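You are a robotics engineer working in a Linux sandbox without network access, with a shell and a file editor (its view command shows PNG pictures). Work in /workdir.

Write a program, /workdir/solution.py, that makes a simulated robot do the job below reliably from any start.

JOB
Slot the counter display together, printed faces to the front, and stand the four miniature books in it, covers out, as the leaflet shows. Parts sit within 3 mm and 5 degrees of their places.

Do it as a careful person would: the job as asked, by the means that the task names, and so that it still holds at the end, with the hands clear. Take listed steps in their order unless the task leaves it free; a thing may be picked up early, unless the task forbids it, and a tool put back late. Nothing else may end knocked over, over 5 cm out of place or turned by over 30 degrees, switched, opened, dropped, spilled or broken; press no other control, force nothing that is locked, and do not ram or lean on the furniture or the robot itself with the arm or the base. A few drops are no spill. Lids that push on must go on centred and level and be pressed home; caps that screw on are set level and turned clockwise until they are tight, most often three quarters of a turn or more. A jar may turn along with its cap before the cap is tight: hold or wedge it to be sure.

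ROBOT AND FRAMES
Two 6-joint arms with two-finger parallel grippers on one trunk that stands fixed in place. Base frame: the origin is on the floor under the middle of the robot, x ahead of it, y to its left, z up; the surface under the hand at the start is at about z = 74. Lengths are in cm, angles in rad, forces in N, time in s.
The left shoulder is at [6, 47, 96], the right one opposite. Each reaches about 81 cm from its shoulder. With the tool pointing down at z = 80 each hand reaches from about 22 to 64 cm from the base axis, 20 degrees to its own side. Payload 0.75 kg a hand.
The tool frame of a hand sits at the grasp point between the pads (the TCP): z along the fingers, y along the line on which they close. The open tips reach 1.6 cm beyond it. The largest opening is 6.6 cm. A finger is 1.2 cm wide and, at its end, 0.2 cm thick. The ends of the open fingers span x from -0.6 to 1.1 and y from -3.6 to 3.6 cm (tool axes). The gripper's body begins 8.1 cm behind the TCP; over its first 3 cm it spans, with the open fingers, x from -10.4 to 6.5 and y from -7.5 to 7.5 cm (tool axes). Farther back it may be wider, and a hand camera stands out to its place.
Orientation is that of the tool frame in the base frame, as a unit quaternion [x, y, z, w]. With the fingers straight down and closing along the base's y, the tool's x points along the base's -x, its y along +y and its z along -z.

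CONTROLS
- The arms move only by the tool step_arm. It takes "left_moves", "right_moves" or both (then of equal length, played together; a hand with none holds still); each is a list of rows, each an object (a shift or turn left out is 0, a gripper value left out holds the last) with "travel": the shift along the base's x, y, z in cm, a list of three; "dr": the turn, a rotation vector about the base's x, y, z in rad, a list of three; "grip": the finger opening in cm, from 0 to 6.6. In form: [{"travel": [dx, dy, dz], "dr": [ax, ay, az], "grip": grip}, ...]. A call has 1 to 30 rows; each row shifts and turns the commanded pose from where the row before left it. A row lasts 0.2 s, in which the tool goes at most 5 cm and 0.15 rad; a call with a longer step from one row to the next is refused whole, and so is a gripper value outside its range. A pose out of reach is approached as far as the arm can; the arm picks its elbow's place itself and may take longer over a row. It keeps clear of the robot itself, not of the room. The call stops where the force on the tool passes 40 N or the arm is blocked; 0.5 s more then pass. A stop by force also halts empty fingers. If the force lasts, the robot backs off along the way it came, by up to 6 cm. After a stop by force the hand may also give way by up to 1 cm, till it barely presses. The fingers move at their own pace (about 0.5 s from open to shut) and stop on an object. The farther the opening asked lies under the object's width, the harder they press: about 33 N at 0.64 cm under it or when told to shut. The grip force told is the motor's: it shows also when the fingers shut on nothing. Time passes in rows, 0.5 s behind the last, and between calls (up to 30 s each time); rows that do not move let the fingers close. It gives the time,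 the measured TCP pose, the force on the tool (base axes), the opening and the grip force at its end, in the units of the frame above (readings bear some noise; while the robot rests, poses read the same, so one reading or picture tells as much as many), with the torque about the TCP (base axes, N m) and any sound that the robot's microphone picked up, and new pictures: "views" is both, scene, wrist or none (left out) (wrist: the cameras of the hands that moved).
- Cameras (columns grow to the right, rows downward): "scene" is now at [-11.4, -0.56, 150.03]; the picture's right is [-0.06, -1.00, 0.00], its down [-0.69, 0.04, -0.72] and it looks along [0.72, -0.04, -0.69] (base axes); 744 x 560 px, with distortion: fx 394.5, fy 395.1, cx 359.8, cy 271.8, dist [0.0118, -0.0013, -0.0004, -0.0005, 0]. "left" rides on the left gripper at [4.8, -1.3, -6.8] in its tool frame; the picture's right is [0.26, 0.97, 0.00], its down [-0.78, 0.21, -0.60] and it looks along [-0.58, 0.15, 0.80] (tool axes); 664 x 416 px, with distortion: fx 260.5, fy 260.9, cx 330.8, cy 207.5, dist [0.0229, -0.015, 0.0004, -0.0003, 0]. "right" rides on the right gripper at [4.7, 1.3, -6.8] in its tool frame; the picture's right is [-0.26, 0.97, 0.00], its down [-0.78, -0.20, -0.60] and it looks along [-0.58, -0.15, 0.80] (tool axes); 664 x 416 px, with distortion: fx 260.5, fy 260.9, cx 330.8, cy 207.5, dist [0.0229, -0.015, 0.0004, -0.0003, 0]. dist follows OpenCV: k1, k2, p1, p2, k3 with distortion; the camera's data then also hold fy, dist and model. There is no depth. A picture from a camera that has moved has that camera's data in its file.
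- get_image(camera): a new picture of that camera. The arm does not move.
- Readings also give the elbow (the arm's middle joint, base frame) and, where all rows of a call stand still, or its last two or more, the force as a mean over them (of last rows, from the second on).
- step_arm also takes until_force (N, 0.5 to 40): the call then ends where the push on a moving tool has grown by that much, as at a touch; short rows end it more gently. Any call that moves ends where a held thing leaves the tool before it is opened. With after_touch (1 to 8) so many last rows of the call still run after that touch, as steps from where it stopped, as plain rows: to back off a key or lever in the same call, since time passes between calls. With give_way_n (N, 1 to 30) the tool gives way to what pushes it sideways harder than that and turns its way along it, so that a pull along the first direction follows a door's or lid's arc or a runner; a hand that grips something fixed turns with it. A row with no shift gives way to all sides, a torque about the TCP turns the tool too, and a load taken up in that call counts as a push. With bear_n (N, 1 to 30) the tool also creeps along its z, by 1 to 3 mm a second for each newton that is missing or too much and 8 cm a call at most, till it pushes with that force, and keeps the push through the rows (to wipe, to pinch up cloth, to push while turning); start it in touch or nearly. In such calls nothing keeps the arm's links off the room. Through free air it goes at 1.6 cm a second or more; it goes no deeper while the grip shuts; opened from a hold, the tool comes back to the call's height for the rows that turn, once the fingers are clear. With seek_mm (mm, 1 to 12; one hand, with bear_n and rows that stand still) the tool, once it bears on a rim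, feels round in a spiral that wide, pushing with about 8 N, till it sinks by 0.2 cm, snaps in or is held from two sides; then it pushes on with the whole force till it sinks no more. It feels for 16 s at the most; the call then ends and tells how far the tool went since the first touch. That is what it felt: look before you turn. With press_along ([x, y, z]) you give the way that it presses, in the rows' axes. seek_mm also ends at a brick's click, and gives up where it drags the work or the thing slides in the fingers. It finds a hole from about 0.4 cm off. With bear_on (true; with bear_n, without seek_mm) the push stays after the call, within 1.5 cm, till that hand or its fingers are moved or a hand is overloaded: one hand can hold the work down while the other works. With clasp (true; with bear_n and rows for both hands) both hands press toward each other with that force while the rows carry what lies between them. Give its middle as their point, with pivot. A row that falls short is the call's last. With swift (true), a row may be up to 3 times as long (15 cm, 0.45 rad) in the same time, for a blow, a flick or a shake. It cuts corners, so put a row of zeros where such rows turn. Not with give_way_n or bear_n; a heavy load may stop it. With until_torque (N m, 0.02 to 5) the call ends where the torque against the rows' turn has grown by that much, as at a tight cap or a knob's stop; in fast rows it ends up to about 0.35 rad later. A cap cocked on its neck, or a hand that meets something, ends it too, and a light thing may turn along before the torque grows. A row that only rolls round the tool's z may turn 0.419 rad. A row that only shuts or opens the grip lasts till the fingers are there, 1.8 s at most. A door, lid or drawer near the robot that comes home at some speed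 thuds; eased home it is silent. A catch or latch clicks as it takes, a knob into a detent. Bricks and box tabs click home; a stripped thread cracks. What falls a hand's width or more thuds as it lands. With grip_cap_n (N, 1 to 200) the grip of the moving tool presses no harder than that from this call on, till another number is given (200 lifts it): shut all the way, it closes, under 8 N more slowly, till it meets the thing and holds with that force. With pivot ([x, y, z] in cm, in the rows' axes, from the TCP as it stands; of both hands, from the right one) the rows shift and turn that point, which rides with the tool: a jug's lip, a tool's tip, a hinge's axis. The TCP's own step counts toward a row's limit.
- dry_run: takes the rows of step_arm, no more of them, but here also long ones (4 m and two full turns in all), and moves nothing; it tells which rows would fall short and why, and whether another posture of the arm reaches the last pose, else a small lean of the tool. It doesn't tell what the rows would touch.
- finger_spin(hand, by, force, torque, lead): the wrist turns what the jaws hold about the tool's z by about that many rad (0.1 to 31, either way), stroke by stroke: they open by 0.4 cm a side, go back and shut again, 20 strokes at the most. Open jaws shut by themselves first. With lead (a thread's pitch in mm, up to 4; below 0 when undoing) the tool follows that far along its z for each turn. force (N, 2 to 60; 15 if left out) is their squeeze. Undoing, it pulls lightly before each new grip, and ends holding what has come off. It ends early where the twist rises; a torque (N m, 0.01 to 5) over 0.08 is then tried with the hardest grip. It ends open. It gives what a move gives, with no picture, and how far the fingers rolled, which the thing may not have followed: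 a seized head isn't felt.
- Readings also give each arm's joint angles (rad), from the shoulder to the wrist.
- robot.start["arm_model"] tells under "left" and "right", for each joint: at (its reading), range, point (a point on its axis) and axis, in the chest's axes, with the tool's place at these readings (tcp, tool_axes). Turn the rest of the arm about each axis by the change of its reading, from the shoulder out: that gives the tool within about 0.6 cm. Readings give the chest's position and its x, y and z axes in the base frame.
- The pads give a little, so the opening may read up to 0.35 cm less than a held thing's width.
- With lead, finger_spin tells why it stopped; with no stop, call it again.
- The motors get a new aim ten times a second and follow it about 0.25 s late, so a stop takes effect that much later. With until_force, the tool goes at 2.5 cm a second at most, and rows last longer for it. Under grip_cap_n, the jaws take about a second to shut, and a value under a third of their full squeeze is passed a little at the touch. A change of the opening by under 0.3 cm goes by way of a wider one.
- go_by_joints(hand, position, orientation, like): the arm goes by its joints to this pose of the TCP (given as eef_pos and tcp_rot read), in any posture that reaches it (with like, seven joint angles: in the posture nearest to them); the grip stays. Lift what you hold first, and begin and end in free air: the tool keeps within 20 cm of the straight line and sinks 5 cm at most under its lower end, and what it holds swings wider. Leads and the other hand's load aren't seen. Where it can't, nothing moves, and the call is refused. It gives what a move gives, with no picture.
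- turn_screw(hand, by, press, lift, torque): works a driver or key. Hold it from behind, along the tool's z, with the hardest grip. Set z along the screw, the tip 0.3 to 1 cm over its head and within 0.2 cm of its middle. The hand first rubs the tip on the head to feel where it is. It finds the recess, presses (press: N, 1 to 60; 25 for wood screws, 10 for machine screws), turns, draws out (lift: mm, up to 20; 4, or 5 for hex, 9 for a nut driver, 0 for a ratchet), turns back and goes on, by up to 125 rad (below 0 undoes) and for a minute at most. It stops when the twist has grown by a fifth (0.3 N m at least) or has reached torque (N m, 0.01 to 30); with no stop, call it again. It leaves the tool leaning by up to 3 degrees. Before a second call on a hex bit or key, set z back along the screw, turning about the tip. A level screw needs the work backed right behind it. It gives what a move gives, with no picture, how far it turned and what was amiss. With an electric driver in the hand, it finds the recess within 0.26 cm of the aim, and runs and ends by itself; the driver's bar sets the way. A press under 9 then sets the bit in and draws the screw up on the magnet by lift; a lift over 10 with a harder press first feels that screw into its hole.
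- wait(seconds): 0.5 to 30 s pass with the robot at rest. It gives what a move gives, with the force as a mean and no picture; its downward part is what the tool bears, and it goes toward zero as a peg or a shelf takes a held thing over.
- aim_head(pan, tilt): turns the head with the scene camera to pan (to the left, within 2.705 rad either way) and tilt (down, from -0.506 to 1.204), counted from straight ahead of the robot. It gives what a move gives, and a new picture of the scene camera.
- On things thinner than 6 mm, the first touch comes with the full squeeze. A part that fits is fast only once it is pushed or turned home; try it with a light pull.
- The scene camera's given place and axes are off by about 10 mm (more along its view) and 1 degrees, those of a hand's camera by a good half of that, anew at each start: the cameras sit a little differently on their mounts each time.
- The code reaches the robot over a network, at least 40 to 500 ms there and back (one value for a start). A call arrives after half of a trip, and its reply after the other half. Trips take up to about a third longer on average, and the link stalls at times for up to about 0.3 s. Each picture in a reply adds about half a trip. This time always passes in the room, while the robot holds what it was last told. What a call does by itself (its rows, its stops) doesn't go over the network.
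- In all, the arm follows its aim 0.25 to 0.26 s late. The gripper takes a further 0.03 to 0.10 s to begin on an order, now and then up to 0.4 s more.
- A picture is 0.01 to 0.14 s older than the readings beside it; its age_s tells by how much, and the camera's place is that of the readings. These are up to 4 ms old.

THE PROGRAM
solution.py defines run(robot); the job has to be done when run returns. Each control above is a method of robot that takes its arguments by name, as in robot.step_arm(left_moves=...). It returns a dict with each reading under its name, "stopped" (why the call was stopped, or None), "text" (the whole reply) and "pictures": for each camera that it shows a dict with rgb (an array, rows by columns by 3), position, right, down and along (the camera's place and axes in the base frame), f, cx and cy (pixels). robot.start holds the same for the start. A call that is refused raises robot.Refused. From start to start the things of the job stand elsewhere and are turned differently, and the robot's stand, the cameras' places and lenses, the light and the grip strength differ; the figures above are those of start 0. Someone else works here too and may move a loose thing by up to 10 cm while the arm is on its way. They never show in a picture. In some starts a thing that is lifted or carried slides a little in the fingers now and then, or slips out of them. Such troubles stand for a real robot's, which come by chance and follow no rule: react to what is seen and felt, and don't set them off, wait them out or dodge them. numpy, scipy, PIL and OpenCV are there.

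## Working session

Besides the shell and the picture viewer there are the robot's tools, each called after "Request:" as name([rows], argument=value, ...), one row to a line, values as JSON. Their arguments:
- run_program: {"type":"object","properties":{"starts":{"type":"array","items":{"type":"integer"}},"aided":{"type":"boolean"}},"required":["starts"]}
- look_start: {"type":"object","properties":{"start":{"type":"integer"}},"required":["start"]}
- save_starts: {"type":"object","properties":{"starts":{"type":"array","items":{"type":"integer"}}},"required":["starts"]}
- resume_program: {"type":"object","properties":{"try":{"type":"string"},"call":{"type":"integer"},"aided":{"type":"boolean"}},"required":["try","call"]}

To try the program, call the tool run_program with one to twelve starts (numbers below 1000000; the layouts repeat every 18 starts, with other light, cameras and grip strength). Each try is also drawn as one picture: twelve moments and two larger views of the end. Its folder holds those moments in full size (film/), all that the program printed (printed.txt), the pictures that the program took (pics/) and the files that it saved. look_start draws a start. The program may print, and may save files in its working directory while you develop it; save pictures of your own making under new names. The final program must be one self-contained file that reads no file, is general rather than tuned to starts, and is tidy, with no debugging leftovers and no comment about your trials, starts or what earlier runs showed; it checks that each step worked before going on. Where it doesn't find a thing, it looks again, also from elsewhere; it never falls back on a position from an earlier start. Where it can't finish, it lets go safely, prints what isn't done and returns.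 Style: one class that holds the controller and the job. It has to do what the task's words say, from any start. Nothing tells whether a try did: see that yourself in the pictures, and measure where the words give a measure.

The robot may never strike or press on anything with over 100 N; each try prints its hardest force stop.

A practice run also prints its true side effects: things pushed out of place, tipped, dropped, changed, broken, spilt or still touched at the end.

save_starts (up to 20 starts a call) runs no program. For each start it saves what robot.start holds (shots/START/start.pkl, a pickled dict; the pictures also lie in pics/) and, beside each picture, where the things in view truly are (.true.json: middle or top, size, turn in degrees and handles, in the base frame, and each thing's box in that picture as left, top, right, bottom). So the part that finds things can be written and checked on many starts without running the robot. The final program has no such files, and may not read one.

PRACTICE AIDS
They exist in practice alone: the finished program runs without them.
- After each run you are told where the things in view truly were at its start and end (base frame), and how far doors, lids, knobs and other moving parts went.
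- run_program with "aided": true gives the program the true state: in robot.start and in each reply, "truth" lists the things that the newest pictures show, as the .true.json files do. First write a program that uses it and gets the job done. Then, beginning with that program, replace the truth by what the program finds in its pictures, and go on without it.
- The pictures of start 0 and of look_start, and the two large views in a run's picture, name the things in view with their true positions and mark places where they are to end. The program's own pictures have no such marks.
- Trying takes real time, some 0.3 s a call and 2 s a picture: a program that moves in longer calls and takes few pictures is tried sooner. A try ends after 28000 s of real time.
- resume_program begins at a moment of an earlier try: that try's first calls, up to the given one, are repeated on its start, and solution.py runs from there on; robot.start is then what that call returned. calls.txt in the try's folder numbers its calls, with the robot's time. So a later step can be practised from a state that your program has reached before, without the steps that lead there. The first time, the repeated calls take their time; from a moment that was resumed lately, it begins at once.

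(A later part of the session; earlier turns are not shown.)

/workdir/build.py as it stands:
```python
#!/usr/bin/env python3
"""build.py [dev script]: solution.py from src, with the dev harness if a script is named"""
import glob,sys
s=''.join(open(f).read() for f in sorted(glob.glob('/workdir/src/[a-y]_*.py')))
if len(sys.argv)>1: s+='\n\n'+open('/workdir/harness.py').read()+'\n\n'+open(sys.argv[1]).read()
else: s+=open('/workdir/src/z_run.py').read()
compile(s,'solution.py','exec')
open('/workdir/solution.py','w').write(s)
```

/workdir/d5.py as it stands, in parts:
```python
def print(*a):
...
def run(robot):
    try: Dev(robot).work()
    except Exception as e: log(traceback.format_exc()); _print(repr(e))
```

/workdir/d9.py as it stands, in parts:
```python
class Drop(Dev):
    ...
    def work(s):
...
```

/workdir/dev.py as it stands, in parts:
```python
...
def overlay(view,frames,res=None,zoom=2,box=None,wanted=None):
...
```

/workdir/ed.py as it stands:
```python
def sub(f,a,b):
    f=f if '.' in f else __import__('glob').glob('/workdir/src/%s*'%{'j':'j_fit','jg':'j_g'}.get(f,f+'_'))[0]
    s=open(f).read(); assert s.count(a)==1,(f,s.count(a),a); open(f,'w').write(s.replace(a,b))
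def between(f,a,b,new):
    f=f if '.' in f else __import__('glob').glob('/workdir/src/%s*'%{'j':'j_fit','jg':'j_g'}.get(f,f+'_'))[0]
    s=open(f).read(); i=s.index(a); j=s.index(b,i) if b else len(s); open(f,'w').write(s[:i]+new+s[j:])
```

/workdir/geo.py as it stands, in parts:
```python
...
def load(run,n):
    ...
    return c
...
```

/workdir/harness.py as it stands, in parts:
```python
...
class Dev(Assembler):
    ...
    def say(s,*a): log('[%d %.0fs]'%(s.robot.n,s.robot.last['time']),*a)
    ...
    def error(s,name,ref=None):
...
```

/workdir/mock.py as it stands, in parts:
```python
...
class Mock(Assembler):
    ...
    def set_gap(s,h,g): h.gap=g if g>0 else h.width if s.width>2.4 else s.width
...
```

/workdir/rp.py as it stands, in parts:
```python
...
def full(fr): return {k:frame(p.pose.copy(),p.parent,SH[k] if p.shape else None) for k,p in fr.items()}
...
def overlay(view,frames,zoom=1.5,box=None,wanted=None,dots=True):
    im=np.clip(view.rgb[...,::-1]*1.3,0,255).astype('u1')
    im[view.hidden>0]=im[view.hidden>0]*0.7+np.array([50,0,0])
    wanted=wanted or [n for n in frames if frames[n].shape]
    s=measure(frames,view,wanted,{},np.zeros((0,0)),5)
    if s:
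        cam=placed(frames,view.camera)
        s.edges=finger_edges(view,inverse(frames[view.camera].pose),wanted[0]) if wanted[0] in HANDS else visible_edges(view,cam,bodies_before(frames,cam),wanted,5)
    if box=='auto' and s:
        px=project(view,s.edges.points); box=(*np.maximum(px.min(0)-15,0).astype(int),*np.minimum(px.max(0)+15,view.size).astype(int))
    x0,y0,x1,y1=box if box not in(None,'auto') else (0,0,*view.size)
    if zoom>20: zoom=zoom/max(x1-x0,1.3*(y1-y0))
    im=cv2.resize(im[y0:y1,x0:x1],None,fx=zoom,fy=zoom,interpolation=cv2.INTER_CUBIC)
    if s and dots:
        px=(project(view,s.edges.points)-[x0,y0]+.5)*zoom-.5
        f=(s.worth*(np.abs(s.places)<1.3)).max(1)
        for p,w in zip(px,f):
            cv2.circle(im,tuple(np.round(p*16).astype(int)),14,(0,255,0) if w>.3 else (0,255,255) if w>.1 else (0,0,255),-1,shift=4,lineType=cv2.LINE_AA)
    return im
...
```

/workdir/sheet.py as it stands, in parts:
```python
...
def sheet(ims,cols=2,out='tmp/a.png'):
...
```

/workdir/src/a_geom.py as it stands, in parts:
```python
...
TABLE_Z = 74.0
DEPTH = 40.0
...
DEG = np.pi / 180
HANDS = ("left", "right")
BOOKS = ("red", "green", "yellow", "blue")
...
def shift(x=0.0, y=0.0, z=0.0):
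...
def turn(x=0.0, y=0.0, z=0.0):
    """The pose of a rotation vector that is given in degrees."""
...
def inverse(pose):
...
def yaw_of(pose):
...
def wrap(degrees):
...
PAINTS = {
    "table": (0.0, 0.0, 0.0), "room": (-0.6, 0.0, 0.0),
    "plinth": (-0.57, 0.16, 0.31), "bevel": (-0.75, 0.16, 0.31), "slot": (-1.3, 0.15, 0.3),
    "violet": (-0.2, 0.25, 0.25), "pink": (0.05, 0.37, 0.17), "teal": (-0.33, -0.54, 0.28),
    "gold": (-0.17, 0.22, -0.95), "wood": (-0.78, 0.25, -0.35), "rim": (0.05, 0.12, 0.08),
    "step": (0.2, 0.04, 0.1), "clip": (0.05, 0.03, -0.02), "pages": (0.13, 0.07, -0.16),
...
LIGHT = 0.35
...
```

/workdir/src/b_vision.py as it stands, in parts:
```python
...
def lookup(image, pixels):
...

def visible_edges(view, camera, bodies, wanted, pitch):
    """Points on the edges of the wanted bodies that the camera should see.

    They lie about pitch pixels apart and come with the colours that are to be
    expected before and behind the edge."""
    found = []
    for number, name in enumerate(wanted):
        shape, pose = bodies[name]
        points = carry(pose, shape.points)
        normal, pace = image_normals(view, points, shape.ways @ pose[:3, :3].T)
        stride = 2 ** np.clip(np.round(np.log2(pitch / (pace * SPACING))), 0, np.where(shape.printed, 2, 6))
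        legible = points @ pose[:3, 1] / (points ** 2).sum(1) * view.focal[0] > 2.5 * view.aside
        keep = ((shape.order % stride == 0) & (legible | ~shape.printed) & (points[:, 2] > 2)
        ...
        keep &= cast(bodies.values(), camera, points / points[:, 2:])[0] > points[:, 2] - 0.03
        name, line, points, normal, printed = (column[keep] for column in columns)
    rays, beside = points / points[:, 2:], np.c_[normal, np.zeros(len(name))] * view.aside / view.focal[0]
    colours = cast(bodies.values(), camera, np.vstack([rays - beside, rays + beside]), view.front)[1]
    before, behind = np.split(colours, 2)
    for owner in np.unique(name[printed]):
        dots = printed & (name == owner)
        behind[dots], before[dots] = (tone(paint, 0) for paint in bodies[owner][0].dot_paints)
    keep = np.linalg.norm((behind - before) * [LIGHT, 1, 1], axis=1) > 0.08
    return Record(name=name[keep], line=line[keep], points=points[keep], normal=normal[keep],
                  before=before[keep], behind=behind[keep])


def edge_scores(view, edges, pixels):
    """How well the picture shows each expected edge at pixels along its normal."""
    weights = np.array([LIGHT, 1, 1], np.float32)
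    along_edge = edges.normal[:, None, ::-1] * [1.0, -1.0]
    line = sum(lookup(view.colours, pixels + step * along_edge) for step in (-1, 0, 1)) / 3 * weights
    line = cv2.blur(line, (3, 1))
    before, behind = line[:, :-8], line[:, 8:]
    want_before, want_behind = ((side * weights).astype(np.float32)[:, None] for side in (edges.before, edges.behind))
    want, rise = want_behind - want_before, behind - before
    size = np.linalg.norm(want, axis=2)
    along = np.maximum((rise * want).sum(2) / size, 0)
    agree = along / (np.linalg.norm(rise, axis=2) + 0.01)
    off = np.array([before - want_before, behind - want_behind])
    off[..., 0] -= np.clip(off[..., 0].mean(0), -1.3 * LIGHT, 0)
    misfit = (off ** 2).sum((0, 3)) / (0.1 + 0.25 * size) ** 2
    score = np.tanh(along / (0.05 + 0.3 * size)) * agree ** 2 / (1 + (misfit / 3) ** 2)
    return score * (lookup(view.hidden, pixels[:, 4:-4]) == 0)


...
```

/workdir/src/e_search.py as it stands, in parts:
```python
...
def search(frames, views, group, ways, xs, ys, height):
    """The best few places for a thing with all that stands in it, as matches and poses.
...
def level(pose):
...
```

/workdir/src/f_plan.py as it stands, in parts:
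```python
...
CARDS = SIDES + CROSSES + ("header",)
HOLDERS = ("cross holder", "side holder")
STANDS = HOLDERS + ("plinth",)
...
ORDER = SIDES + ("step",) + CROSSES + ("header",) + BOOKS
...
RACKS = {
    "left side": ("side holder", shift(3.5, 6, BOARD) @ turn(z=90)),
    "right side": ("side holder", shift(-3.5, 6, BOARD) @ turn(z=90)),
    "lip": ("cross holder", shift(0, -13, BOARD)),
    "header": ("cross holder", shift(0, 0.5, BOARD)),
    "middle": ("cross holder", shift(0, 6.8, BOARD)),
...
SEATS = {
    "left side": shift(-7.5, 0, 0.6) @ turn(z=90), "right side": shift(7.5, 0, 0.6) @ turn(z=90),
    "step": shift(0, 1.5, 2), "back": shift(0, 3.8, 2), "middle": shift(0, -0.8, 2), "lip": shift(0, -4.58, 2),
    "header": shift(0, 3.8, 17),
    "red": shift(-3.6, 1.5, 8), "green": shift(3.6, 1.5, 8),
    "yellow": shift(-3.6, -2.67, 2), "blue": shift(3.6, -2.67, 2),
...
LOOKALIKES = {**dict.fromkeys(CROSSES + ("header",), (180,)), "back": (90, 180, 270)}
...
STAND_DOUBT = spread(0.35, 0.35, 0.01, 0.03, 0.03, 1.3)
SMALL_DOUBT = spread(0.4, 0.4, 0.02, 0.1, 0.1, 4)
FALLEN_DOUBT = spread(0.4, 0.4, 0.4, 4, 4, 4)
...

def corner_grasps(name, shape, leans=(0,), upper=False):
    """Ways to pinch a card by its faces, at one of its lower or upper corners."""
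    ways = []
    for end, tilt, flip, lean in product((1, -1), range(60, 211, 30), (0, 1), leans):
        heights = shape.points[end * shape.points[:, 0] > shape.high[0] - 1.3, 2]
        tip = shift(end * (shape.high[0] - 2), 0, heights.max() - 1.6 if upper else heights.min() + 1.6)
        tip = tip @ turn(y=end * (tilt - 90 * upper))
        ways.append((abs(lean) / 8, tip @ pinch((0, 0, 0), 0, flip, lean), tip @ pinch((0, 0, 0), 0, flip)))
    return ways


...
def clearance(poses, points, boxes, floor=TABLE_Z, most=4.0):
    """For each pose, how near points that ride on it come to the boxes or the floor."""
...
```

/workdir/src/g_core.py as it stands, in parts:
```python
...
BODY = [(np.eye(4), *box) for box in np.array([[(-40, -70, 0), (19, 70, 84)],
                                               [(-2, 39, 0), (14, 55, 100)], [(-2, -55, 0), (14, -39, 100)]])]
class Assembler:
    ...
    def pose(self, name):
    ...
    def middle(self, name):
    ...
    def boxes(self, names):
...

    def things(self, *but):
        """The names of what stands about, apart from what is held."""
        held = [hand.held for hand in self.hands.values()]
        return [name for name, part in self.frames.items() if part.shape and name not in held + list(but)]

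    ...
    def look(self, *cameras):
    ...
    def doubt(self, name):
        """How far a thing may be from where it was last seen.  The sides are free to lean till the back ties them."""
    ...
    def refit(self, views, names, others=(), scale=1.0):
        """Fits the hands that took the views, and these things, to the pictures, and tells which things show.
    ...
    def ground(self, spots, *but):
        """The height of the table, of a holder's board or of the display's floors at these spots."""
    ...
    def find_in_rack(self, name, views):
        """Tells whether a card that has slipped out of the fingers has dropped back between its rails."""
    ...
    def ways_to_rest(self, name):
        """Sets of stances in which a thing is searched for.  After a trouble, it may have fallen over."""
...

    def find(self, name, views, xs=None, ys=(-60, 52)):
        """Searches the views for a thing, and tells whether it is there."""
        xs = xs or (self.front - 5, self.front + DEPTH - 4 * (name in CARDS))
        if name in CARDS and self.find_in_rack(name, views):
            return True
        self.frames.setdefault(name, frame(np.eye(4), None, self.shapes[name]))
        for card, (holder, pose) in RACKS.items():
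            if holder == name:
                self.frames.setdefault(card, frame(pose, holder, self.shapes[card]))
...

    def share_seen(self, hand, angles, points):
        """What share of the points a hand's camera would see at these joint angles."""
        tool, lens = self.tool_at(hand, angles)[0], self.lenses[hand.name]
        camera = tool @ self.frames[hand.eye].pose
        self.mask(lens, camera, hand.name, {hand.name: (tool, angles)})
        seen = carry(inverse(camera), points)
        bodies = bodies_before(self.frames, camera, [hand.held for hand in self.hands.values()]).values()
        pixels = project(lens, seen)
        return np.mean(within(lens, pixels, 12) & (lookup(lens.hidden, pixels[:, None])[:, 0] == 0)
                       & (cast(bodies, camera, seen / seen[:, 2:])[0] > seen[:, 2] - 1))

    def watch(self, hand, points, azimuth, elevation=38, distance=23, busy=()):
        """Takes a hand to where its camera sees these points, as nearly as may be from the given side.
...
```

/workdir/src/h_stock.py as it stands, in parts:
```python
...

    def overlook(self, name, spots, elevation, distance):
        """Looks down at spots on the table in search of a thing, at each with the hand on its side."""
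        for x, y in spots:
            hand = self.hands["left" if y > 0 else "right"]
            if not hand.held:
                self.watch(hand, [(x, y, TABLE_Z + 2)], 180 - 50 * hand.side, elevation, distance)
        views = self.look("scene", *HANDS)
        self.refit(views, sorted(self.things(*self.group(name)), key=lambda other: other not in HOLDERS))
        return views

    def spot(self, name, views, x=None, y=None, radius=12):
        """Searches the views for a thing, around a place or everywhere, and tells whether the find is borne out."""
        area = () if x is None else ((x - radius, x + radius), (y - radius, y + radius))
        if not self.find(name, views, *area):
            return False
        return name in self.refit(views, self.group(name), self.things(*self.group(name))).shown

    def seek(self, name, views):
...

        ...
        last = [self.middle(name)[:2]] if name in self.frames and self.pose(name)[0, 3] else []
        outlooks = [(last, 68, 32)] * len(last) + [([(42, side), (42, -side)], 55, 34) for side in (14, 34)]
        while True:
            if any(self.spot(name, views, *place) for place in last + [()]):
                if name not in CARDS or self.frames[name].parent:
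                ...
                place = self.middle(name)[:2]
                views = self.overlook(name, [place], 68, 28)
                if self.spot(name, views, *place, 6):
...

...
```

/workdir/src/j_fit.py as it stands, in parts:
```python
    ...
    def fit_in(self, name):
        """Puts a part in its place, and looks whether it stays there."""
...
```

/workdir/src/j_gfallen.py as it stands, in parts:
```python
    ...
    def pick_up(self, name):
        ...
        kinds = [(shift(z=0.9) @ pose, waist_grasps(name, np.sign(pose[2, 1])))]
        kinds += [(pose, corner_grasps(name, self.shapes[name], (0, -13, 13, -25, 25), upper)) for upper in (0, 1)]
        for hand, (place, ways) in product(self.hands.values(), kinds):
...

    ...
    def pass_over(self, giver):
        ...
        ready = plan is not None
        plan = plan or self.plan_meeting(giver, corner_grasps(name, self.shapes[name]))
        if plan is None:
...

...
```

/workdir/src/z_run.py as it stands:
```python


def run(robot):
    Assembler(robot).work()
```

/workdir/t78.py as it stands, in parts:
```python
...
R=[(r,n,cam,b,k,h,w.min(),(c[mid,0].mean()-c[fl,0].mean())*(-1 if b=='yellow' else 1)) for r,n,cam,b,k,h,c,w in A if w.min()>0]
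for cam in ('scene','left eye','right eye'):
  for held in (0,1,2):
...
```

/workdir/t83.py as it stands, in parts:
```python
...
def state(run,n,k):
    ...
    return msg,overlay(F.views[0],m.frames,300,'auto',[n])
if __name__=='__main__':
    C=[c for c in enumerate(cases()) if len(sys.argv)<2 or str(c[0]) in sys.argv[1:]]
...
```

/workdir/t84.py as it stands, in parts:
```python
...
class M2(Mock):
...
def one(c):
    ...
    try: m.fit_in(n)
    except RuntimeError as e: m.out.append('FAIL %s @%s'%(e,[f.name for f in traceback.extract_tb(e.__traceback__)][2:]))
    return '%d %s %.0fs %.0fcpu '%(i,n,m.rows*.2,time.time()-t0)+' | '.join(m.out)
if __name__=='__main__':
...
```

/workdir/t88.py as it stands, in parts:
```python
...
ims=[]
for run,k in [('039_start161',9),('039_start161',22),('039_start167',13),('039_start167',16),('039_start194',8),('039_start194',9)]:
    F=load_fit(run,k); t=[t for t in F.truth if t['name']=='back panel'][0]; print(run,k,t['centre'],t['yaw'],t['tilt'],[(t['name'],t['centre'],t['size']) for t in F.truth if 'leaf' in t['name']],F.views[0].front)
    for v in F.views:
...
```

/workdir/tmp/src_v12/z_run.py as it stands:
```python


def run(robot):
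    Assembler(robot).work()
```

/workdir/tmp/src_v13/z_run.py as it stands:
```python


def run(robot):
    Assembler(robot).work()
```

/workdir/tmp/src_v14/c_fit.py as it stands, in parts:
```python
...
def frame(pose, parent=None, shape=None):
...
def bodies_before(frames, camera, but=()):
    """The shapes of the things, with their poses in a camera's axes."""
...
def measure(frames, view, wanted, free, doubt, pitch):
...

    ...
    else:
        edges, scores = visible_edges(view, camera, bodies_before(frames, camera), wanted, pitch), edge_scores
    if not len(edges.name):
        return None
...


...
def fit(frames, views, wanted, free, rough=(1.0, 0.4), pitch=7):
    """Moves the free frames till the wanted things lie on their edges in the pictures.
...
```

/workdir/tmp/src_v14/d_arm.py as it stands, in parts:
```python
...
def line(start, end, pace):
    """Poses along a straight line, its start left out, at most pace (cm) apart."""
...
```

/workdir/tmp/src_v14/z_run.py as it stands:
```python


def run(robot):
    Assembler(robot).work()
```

View /workdir/tmp/a.png

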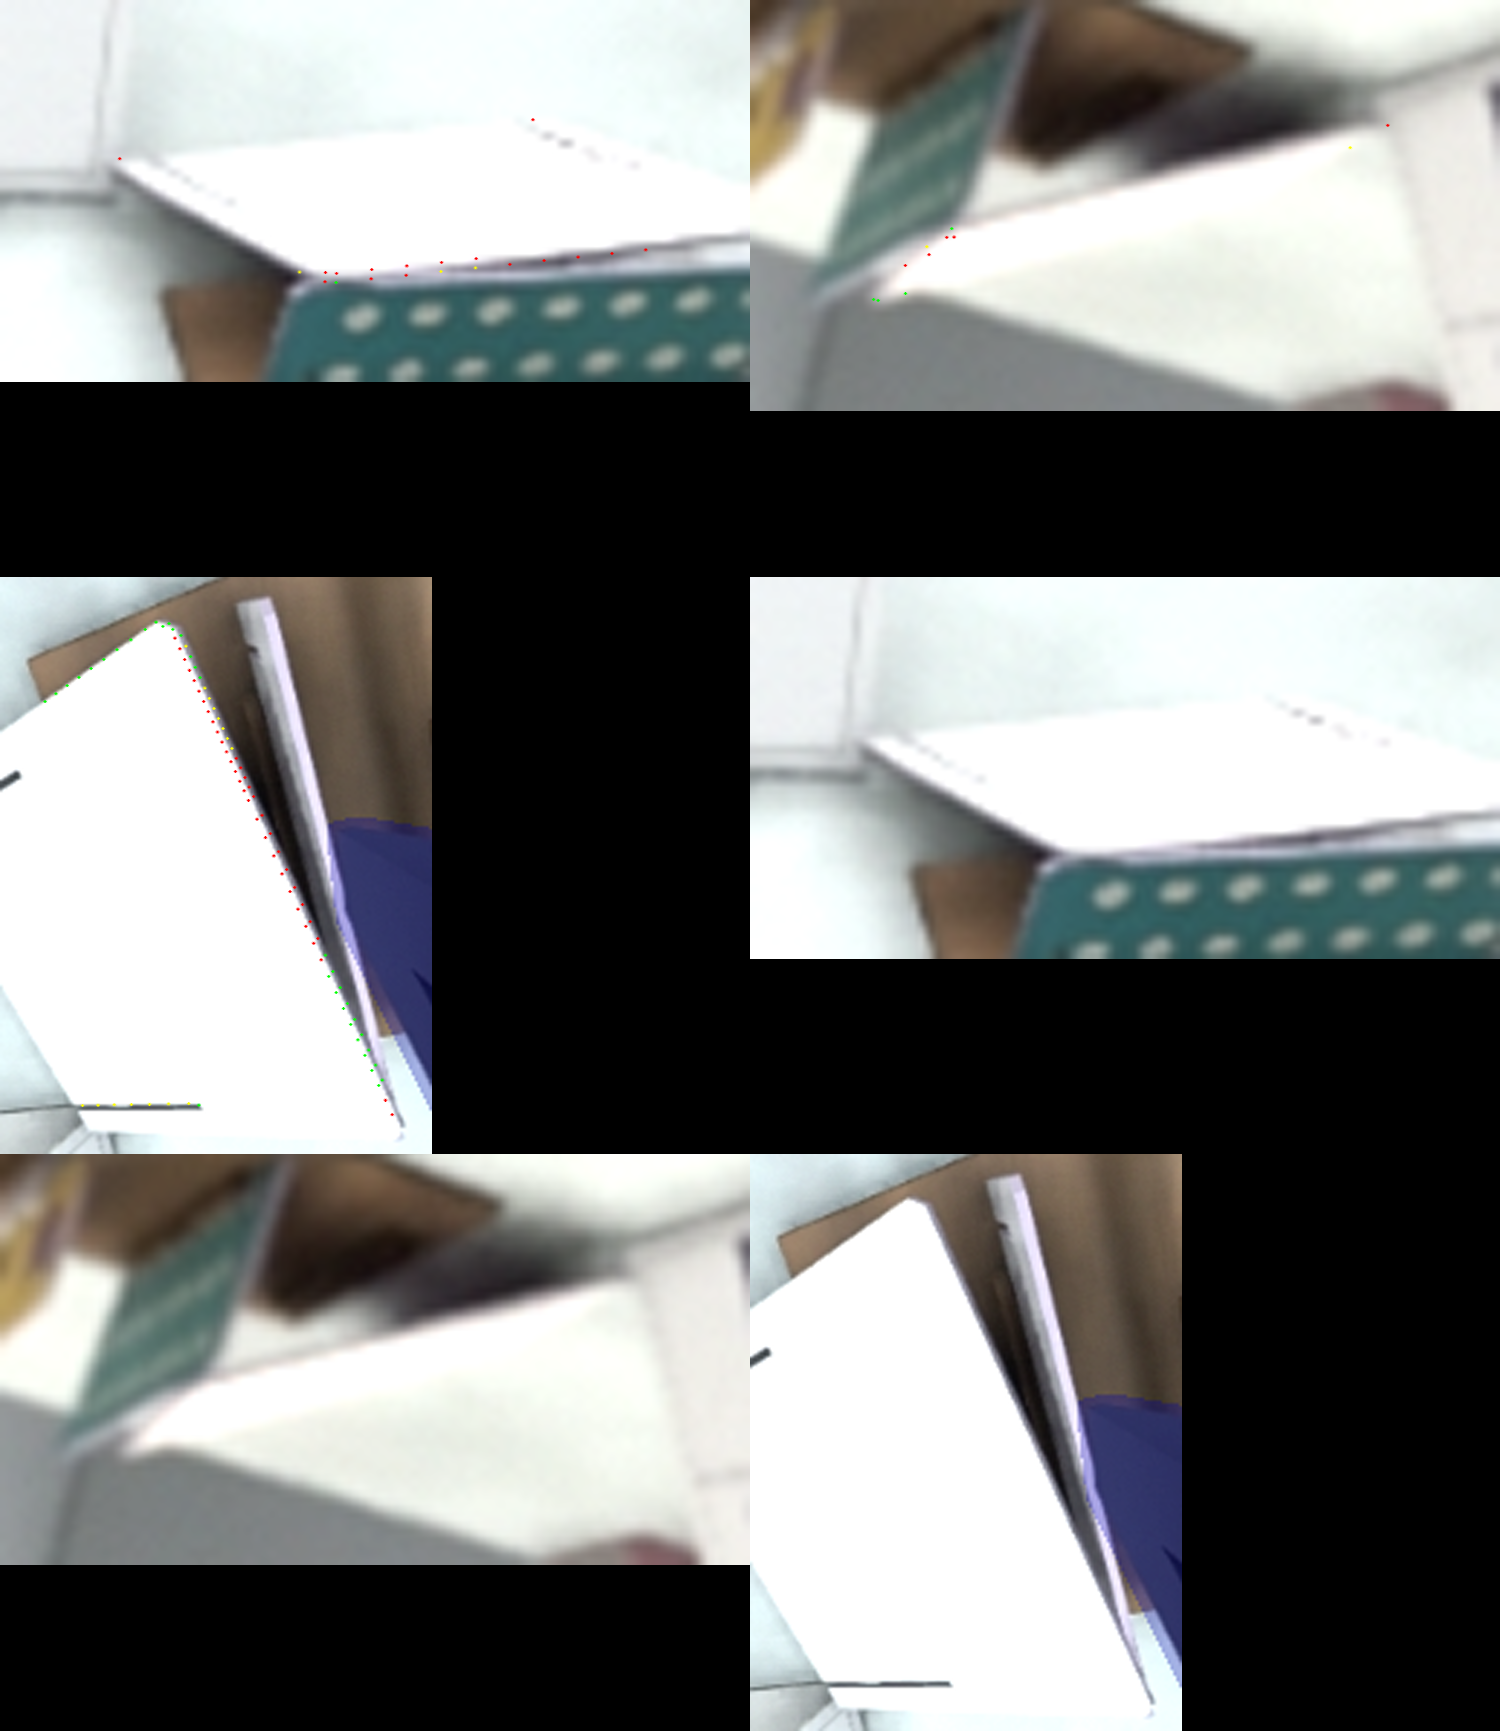

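```bash
cd /workdir; PYTHONPATH=. python3 - <<'E'
from ed import *
sub('b','''def visible_edges(view, camera, bodies, wanted, pitch):
    """Points on the edges of the wanted bodies that the camera should see.

    They lie about pitch pixels apart and come with the colours that are to be
    expected before and behind the edge."""''','''def visible_edges(view, camera, bodies, wanted, pitch, loose=()):
    """Points on the edges of the wanted bodies that the camera should see.

    They lie about pitch pixels apart and come with the colours that are to be expected before and
    behind the edge.  plain is 1 where a loose card has its plain back before the edge, and -1 where behind."""''')
sub('b','''    keep = np.linalg.norm((behind - before) * [LIGHT, 1, 1], axis=1) > 0.08
    return Record(name=name[keep], line=line[keep], points=points[keep], normal=normal[keep],
                  before=before[keep], behind=behind[keep])
''','''    plain = [1, -1] @ (np.array([before, behind])[..., 1:] == PAINTS["plain"][1:]).all(2) * np.isin(name, loose)
    keep = (np.linalg.norm((behind - before) * [LIGHT, 1, 1], axis=1) > 0.08) | (plain != 0)
    return Record(name=name[keep], line=line[keep], points=points[keep], normal=normal[keep],
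                  before=before[keep], behind=behind[keep], plain=plain[keep])


def plain_scores(line, sides):
    """How well a card's plain back ends along lines of colours, against anything darker or otherwise tinted."""
    pale = line[..., 0] / LIGHT - 4 * np.linalg.norm(line[..., 1:] - PAINTS["plain"][1:], axis=2)
    fall = sides[:, None] * (pale[:, :-8] - pale[:, 8:])
    return np.tanh(np.maximum(fall - 0.04, 0) / 0.12) * np.clip(4 * np.maximum(pale[:, :-8], pale[:, 8:]) + 2.6, 0, 1)
''')
sub('b','''    return score * (lookup(view.hidden, pixels[:, 4:-4]) == 0)''','''    score[edges.plain != 0] = plain_scores(line[edges.plain != 0], edges.plain[edges.plain != 0])
    return score * (lookup(view.hidden, pixels[:, 4:-4]) == 0)''')
sub('c','''        edges, scores = visible_edges(view, camera, bodies_before(frames, camera), wanted, pitch), edge_scores
''','''        loose = [name for name in wanted if name in CARDS and frames[name].parent is None]
        edges, scores = visible_edges(view, camera, bodies_before(frames, camera), wanted, pitch, loose), edge_scores
''')
E
cat > t89.py <<'E'
from t83 import *
import mock
CS=[('039_start161',9),('039_start161',22),('039_start167',13),('039_start167',16),('039_start194',8),('039_start161',7),('039_start167',10),('034_start167',15),('038_start160',34),('038_start161',36),('039_start161',10),('039_start167',12)]
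def one(i):
    run,k=CS[i]; n='back'; m,F=state(run,n,k); t=[t for t in F.truth if t['name']=='back panel'][0]; of,os_=mock.fit,mock.search; out=[]; fits=[]
    def mid(p): return '%s yaw %.0f tilt %.0f'%(((p@shift(z=m.shapes[n].high[2]/2))[:3,3]-t['centre']).round(1),wrap(yaw_of(p)-t['yaw']),np.arccos(p[2,2])/DEG-t['tilt'])
    def f(fr,v,g,*a,**kw):
        p=fr[n].pose; r=of(fr,v,g,*a,**kw)
        if fr[n].parent is None: fits.append((-r.share[n],'   fit %s -> %s %d %.2f best %.2f'%(mid(p),mid(fr[n].pose),r.count[n],r.share[n],r.best[n])))
        return r
    def s(*a):
        r=os_(*a); out.append('  search '+' | '.join('%.2f %s'%(x,mid(p)) for x,p in r[:2])); return r
    mock.fit,mock.search=f,s
    x,y=np.add(t['centre'][:2],[-2,3]); t0=time.time()
    ok=m.find(n,F.views,(x-12,x+12),(y-12,y+12)); mock.fit,mock.search=of,os_
    r=m.refit(F.views,[n],m.things(n))
    if ok: pickle.dump({k:frame(p.pose,p.parent,bool(p.shape)) for k,p in m.frames.items()},open('/workdir/tmp/back_%d.pkl'%i,'wb'))
    return '\n'.join(out[1:2]+[f[1] for f in sorted(fits)[:3]]+['%d %s %s %d/%.2f %.0fs'%(i,ok,mid(m.pose(n)),r.count[n],r.share[n],time.time()-t0)]),[overlay(v,m.frames,450,'auto',[n]) for v in F.views[::2]]
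if __name__=='__main__':
    R=Pool(2).map(one,list(map(int,sys.argv[1:])),1)
    for r in R: print(r[0])
    sheet(sum([r[1] for r in R],[]),4)
E
export OMP_NUM_THREADS=1; python3 t89.py 0 1 2 3 4 5
```

```text
  search 0.37 [ 0.4 -1.8 -4.1] yaw -13 tilt 29 | 0.35 [-0.8 -3.  -4.1] yaw 137 tilt 29
   fit [ 0.4 -1.8 -4.1] yaw -13 tilt 29 -> [0.2 0.2 0.2] yaw 0 tilt -0 232 0.84 best 0.87
   fit [ 0.4 -1.8 -4.1] yaw -13 tilt 29 -> [0.2 0.2 0.2] yaw 0 tilt -0 232 0.84 best 0.87
   fit [ 0.4 -1.8 -4.1] yaw -103 tilt 29 -> [-0.4 -0.5 -0.8] yaw -87 tilt 24 199 0.33 best 0.54
0 True [0.3 0.2 0.1] yaw 0 tilt -1 234/0.86 24s
  search 0.33 [ 0.4 -1.8 -4.1] yaw 77 tilt 29 | 0.33 [ 0.4 -1.8 -4.1] yaw 62 tilt 29
   fit [ 1.6 -0.6 -4.9] yaw 2 tilt 29 -> [0.3 0.4 0.1] yaw 1 tilt -0 242 0.82 best 0.83
   fit [ 1.6 -0.6 -4.9] yaw 2 tilt 29 -> [0.3 0.4 0.1] yaw 1 tilt -0 242 0.82 best 0.83
   fit [ 0.4 -1.8 -4.1] yaw -13 tilt 29 -> [ 0.9 -1.2 -0.5] yaw 0 tilt 0 236 0.51 best 0.86
1 True [0.3 0.4 0.1] yaw 1 tilt -1 241/0.85 23s
  search 0.34 [ 0.4 -0.6 -1.5] yaw -74 tilt 28 | 0.33 [-0.8 -0.6 -1.5] yaw 121 tilt 28
   fit [ 1.6 -0.6 -1.5] yaw 1 tilt 3 -> [0.4 0.1 0.2] yaw 0 tilt -0 260 0.81 best 0.86
   fit [ 1.6 -0.6 -1.5] yaw -89 tilt 28 -> [ 0.4  0.6 -0. ] yaw -83 tilt 16 250 0.51 best 0.79
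   fit [ 1.6 -0.6 -1.5] yaw -179 tilt 53 -> [ 1.1 -1.  -0.4] yaw 180 tilt 56 275 0.50 best 0.86
2 True [0.4 0.1 0.1] yaw 0 tilt -0 260/0.84 23s
  search 0.31 [ 4.  -1.8 -2.5] yaw -179 tilt 3 | 0.31 [ 2.8 -1.8 -1.5] yaw -74 tilt 28
   fit [ 1.6 -0.6 -1.5] yaw 1 tilt 3 -> [0.2 0.3 0.1] yaw -0 tilt -1 250 0.88 best 0.92
   fit [ 2.8 -1.8 -5.2] yaw 16 tilt 28 -> [-0.   0.1  0.2] yaw -0 tilt -1 250 0.76 best 0.84
   fit [ 2.8 -0.6 -5.2] yaw 1 tilt 28 -> [-0.1  0.2  0.2] yaw -1 tilt -1 245 0.72 best 0.79
3 True [0.2 0.2 0.1] yaw -0 tilt -1 251/0.87 23s
  search 0.03 [0.4 4.2 0.7] yaw -29 tilt -7 | 0.03 [-2.   1.8  1.5] yaw -14 tilt -7
   fit [-0.8 -3.   1.5] yaw -179 tilt 93 -> [-0.1 -1.1  0.5] yaw 178 tilt 87 135 0.65 best 0.75
   fit [-0.8 -3.   1.5] yaw 91 tilt 43 -> [ 0.1 -0.4  0.1] yaw 84 tilt 39 149 0.64 best 0.73
   fit [-0.8 -3.   1.5] yaw 1 tilt -7 -> [-0.3 -1.5  1.2] yaw -3 tilt -1 127 0.63 best 0.77
4 True [ 0.3 -1.3  0.2] yaw 178 tilt 86 147/0.65 21s
  search 0.09 [ 2.8 -0.6 -1.2] yaw 92 tilt 29 | 0.08 [ 2.8 -3.  -1.4] yaw 2 tilt 4
   fit [ 2.8 -3.  -1.4] yaw -88 tilt 29 -> [ 1.4 -0.3 -0.6] yaw -86 tilt 24 187 0.82 best 0.85
   fit [ 2.8 -0.6 -1.2] yaw -88 tilt 29 -> [ 1.3 -0.  -0.6] yaw -86 tilt 24 191 0.80 best 0.82
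   fit [ 2.8 -0.6 -1.2] yaw 2 tilt 4 -> [ 0.8  0.2 -0.2] yaw 1 tilt -0 170 0.79 best 0.86
5 True [ 1.3 -0.  -0.6] yaw -86 tilt 24 194/0.79 22s
```

View /workdir/tmp/a.png

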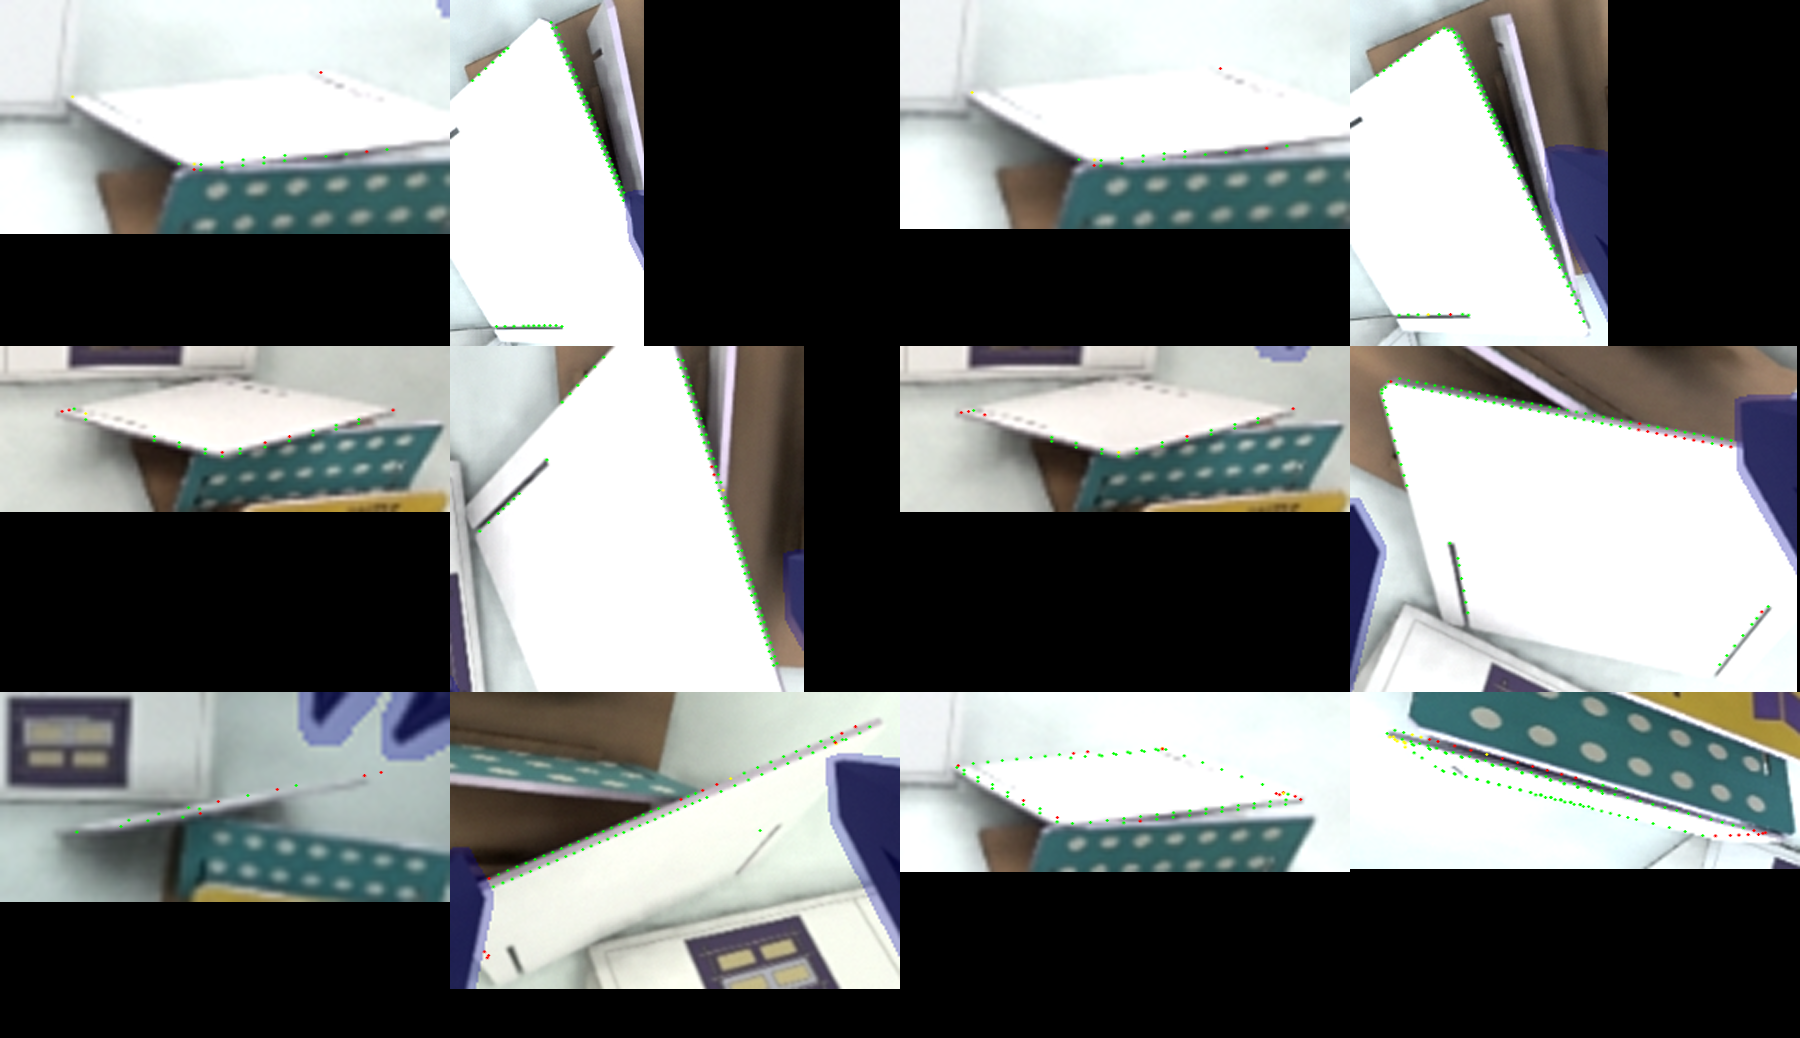

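```bash
cd /workdir; PYTHONPATH=. python3 - <<'E'
from ed import *
between('g','    def find(self','    def share_seen','''    def lookalikes(self, name, pose):
        """A pose, and those in which the thing has much the same outline."""
        centre = shift(*self.shapes[name].boxes[0].mean(0))
        return [pose @ centre @ turn(y=by) @ inverse(centre) for by in (0, *LOOKALIKES.get(name, ()))]

    def try_pose(self, name, views, match, pose):
        """Fits a thing from a pose with this match of colours.  The answer is the fit's merit and its poses."""
        group, shape, core = self.group(name), self.shapes[name], self.shapes[name].boxes.mean(1)
        cards = self.boxes([other for other in self.things(*group) if other in CARDS and other not in self.done])
        books = self.boxes([other for other in self.things(name) if other in BOOKS and name in BOOKS])
        if min(clearance(shift(z=0.5) @ pose, core if name in CARDS else shape.rim, cards),
               clearance(shift(z=0.5) @ pose, core, books)) < 0:
            return Record(merit=0)
        frames = {other: frame(**vars(part)) for other, part in self.frames.items()}
        frames[name].pose = pose
        free = {part: self.doubt(part) for part in group}
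        free[name] = 2.5 * (FALLEN_DOUBT if not level(pose) else STAND_DOUBT if name in STANDS else SMALL_DOUBT)
        free[name][2:5] *= not level(pose)
        result = fit(frames, views, group, free)
        merit = result.share[name] + 0.5 * match - 0.1 * (not level(pose))
        return Record(merit=merit * (result.count[name] >= (35 if name in CARDS else 8)), match=match, frames=frames)

    def find(self, name, views, xs=None, ys=(-60, 52)):
        """Searches the views for a thing, and tells whether it is there."""
        xs = xs or (self.front - 5, self.front + DEPTH - 4 * (name in CARDS))
        if name in CARDS and self.find_in_rack(name, views):
            return True
        self.frames.setdefault(name, frame(np.eye(4), None, self.shapes[name]))
        for card, (holder, pose) in RACKS.items():
            if holder == name:
                self.frames.setdefault(card, frame(pose, holder, self.shapes[card]))
        found = [entry for ways in self.ways_to_rest(name) for entry in
                 search(self.frames, views, self.group(name), ways, xs, ys, lambda spots: self.ground(spots, name))]
        top = max(match for match, _ in found)
        found = [entry for entry in found if entry[0] >= (0.4 if name in CARDS else 0.6) * top]
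        found += [(top, self.pose(name))] * (name in CARDS)
        for _ in range(1 + (name in CARDS)):
            fits = [self.try_pose(name, views, match, alike)
                    for match, pose in found for alike in self.lookalikes(name, pose)]
            best = max(fits, key=lambda entry: entry.merit, default=Record(merit=0))
            if best.merit > 0:
                found = [(best.match, best.frames[name].pose)]
        if best.merit <= 0.55:
            return False
        self.frames = best.frames
        if name in self.votes and len(self.group(name)) == 1:
            self.votes[name] = np.array([0, 9.0 * level(self.pose(name))])
        return True

''')
sub('g','''The answer is the fit's merit and its poses."""''','''The answer is the fit's merit and its frames."""''')
between('h','    def overlook','    def spot','''    def overlook(self, name, spots, normal, distance):
        """Looks down at spots in search of a thing, at each with the hand on its side, and about against the normal."""
        for x, y in spots:
            hand = self.hands["left" if y > 0 else "right"]
            azimuth = 180 - 50 * hand.side
            elevation = np.arctan2(normal[2], turn(z=azimuth)[:3, 0] @ normal) / DEG % 180
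            if not hand.held:
                self.watch(hand, [(x, y, TABLE_Z + 2)], azimuth, np.clip(elevation, 55, 86), distance)
        views = self.look("scene", *HANDS)
        self.refit(views, sorted(self.things(*self.group(name)), key=lambda other: other not in HOLDERS))
        return views

''')
sub('h','''        outlooks = [(last, 68, 32)] * len(last) + [([(42, side), (42, -side)], 55, 34) for side in (14, 34)]
''','''        outlooks = [(last, (0, 0, 1), 32)] * len(last) + [([(42, y), (42, -y)], (-1, 0, 1), 34) for y in (14, 34)]
''')
sub('h','''self.overlook(name, [place], 68, 28)''','''self.overlook(name, [place], self.pose(name)[:3, 1], 28)''')
sub('rp.py','''bodies_before(frames,cam),wanted,5)''','''bodies_before(frames,cam),wanted,5,[n for n in wanted if n in CARDS and frames[n].parent is None])''')
E
python3 lint.py
cat > t90.py <<'E'
from t84 import *
from t89 import CS
def one(i):
    run,k=CS[i]; n='back'; m=M2(int(run.split('start')[1])%18); fr=full(pickle.load(open('/workdir/tmp/back_%d.pkl'%i,'rb')))
    m.frames.update({k:p for k,p in fr.items() if p.shape}); m.fallen.add(n); m.setbacks=1; m.refit=lambda *a:None
    for p in ORDER[:ORDER.index(n)]: m.frames[p]=frame(SEATS[p],'plinth',m.shapes[p]); m.done.append(p)
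    t0=time.time()
    try:
        m.overlook(n,[m.middle(n)[:2]],m.pose(n)[:3,1],28); m.out.append(str(m.pose('right eye')[:3,3]-m.middle(n)))
        m.fit_in(n)
    except RuntimeError as e: m.out.append('FAIL %s @%s'%(e,[f.name for f in traceback.extract_tb(e.__traceback__)][2:]))
    return '%d %s %.0fs %.0fcpu '%(i,n,m.rows*.2,time.time()-t0)+' | '.join(m.out)
for r in Pool(2).map(one,list(map(int,sys.argv[1:])),1): print(r)
E
export OMP_NUM_THREADS=1; python3 t89.py 0 2 4 5 6 7 8 9 10 11 | grep -v "^  "; python3 t90.py 0 2 4 7 8 9
```

```text
unused __getattr__
unused os
unused local finger_scores {'edges'}
unused local corner_grasps {'name'}
unused local error {'ref'}
0 True [0.3 0.2 0.1] yaw 0 tilt -1 234/0.86 25s
2 True [0.4 0.1 0.1] yaw 0 tilt -0 260/0.83 25s
4 True [ 0.4 -1.4  0.1] yaw 179 tilt 86 145/0.65 22s
5 True [ 1.1  0.1 -0.4] yaw -84 tilt 23 204/0.81 23s
6 True [ 3.1 -4.5 -4.8] yaw 7 tilt 22 42/0.69 23s
7 True [ 1.   0.1 -0.3] yaw 0 tilt 0 87/0.84 22s
8 True [ 1.4 -0.1 -0.6] yaw -87 tilt 16 207/0.80 23s
9 True [ 1.1 -0.1 -0.3] yaw 90 tilt 31 205/0.76 23s
10 True [0.3 0.2 0.1] yaw 1 tilt -1 237/0.84 25s
11 True [0.4 0.1 0.1] yaw -0 tilt -1 220/0.87 24s
0 back 108s 1cpu [-1.26 -1.57 24.69] | r 1.4 w0.3 down80 | l 0.5 w0.3 down55 | r 0.6 w0.3 down39
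2 back 104s 2cpu [-1.3  -1.48 23.57] | r 0.0 w0.3 down64 | l 0.4 w0.3 down54 | r 2.2 w0.3 down80
4 back 111s 1cpu [-1.23 -1.5  23.94] | r 0.0 w0.3 down47 | l 0.4 w0.3 down59 | r 1.4 w0.3 down59
7 back 93s 1cpu [-1.3  -1.47 26.39] | r 4.8 w1.3 down14 | l 0.3 w0.3 down59 | r 0.7 w0.3 down46
8 back 111s 2cpu [-1.26 -1.53 24.54] | r 0.0 w0.3 down72 | l 0.3 w0.3 down38 | r 2.7 w0.3 down93
9 back 96s 2cpu [-1.24 -1.58 25.13] | r 0.0 w0.3 down73 | l 0.4 w0.3 down54 | r 2.3 w0.3 down80
```

```bash
cd /workdir; grep -n "BODY" src/*; PYTHONPATH=. python3 - <<'E'
from ed import *
sub('f','def corner_grasps(name, shape,','def corner_grasps(shape,')
sub('jg','corner_grasps(name, self.shapes[name], (0','corner_grasps(self.shapes[name], (0')
sub('jg','corner_grasps(name, self.shapes[name]))','corner_grasps(self.shapes[name]))')
sub('g','''    def things(self, *but):''','''    def fixtures(self):
        """Boxes around the robot's own body, and around the leaflet behind the work."""
        return BODY + [(shift(self.front + DEPTH + 2, 0, TABLE_Z) @ turn(y=12), *np.array([(0, -35, 0), (9, 30, 28)]))]

    def things(self, *but):''')
import glob
for f in glob.glob('src/*'):
    s=open(f).read(); open(f,'w').write(s.replace('+ BODY','+ self.fixtures()'))
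sub('jg','''        places = places[clearance(places, self.shapes[name].rim, self.boxes(self.things()) + self.fixtures()) > 3]
''','''        places = places[clearance(places, self.shapes[name].rim, self.boxes(self.things()) + self.fixtures()) > 3]
''')
E
cat d5.py; cat > d10.py <<'E'
class Drop(Dev):
    cut=None; todo=None
    def play(s,hand,path,gap=None,free=True):
        if s.todo is None:
            s.rng=np.random.default_rng(int(s.robot.start['pictures']['scene']['rgb'].sum())); s.todo={'back',str(s.rng.choice(['middle','lip','header']))}
        if hand.held in s.todo and free and len(path)>20:
            cut=int(s.rng.integers(3,16)); s.todo.discard(hand.held)
            super().play(hand,path[:cut+1]); s.say('DROP',hand.held,cut,len(path))
            super().play(hand,path[cut+1:cut+3],1.5); s.set_gap(hand,0.0)
            raise RuntimeError('dropped '+hand.held)
        super().play(hand,path,gap,free)
    def stock(s):
        for n in s.fallen: s.say('FOUND',n,s.frames[n].parent,s.pose(n)[:3,3],'up',s.pose(n)[2,:3],'err',s.error(n))
E
sed 's/Dev(robot)/Drop(robot)/' d5.py >> d10.py; awk 'length>120{print FILENAME": "FNR}' src/*; export OMP_NUM_THREADS=1; (python3 mock.py "m.assemble(); m.withdraw()" 0 1 2 3 4 5 6 7 8 > tmp/m1.txt & python3 mock.py "m.assemble(); m.withdraw()" 9 10 11 12 13 14 15 16 17 > tmp/m2.txt; wait); cut -c1-60 tmp/m1.txt tmp/m2.txt; grep -c FAIL tmp/m1.txt tmp/m2.txt; python3 t90.py 0 2 4 7
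```

```text
src/g_core.py:11:BODY = [(np.eye(4), *box) for box in np.array([[(-40, -70, 0), (19, 70, 84)],
src/g_core.py:230:        boxes = self.boxes(self.things()) + self.arm_boxes(self.other(hand)) + BODY
src/g_core.py:503:        fixed = self.boxes(self.things()) + BODY
src/i_take.py:6:        (angles, room), boxes = self.angles_for(hand, poses), boxes + BODY
src/j_gfallen.py:33:        places = places[clearance(places, self.shapes[name].rim, self.boxes(self.things()) + BODY) > 3]
def print(*a):
    log('!!',*a); _print(*a)
    if sys.exc_info()[0]: log('!! at',[f.name for f in traceback.extract_tb(sys.exc_info()[2]) if f.name!='g'][1:])
def run(robot):
    try: Dev(robot).work()
    except Exception as e: log(traceback.format_exc()); _print(repr(e))
0 [36.  -6.1] 507s 190p 6cpu step:0.0 t0 | put [  6. -28.] -
1 [39.   0.8] 484s 192p 6cpu drag 77 r1.2 f2.2 | drag 50 r2.
2 [36.   -3.35] 513s 190p 6cpu step:0.0 t0 | put [  4. -22.]
3 [36. -9.] 537s 196p 8cpu step:0.0 t0 | put [  8. -27.] -77
4 [ 41.  -10.2] 429s 186p 6cpu drag 39 r2.4 f4.1 | left:2.1 
5 [36.  -6.2] 499s 192p 6cpu drag -129 r2.0 f2.7 | drag -41 
6 [36.   -6.25] 461s 186p 5cpu drag -87 r3.9 f4.4 | left:1.2
7 [36.  -6.1] 491s 190p 5cpu step:0.0 t0 | put [  4. -28.] -
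8 [41.   -6.25] 496s 190p 6cpu step:0.0 t0 | put [ 2. -4.] -
9 [36.  -3.7] 466s 186p 6cpu drag 64 r2.4 f9.4 | left:0.8 t2
10 [41.   -1.85] 466s 186p 6cpu drag -9 r2.4 f4.4 | left:1.2
11 [41.   -5.95] 470s 186p 6cpu drag 9 r2.4 f4.4 | left:1.6 
12 [36.   -5.95] 472s 186p 7cpu drag 172 r2.2 f2.1 | left:1.
13 [36.    3.95] 513s 190p 7cpu step:0.0 t0 | put [  4. -14.
14 [39.    3.35] 485s 186p 7cpu drag 31 r1.9 f1.1 | left:0.8
15 [36.   -5.95] 477s 186p 6cpu drag 119 r2.2 f1.5 | left:1.
16 [36.  -3.2] 498s 190p 5cpu step:0.0 t0 | put [  6. -27.] 
17 [36.   -6.25] 477s 186p 6cpu drag -86 r4.0 f4.4 | left:1.
tmp/m1.txt:0
tmp/m2.txt:0
0 back 108s 1cpu [-1.26 -1.57 24.69] | r 1.4 w0.3 down80 | l 0.5 w0.3 down55 | r 0.6 w0.3 down39
2 back 104s 2cpu [-1.3  -1.48 23.57] | r 0.0 w0.3 down64 | l 0.4 w0.3 down54 | r 2.2 w0.3 down80
4 back 112s 1cpu [-1.23 -1.5  23.94] | r 0.0 w0.3 down47 | l 0.4 w0.3 down59 | r 1.4 w0.3 down59
7 back 95s 1cpu [-1.3  -1.47 26.39] | r 4.8 w1.3 down14 | l 0.3 w0.3 down59 | r 0.7 w0.3 down46
```

```bash
cd /workdir; ./build.py d10.py; cp -r src tmp/src_v15a
```

```text
(no output)
```

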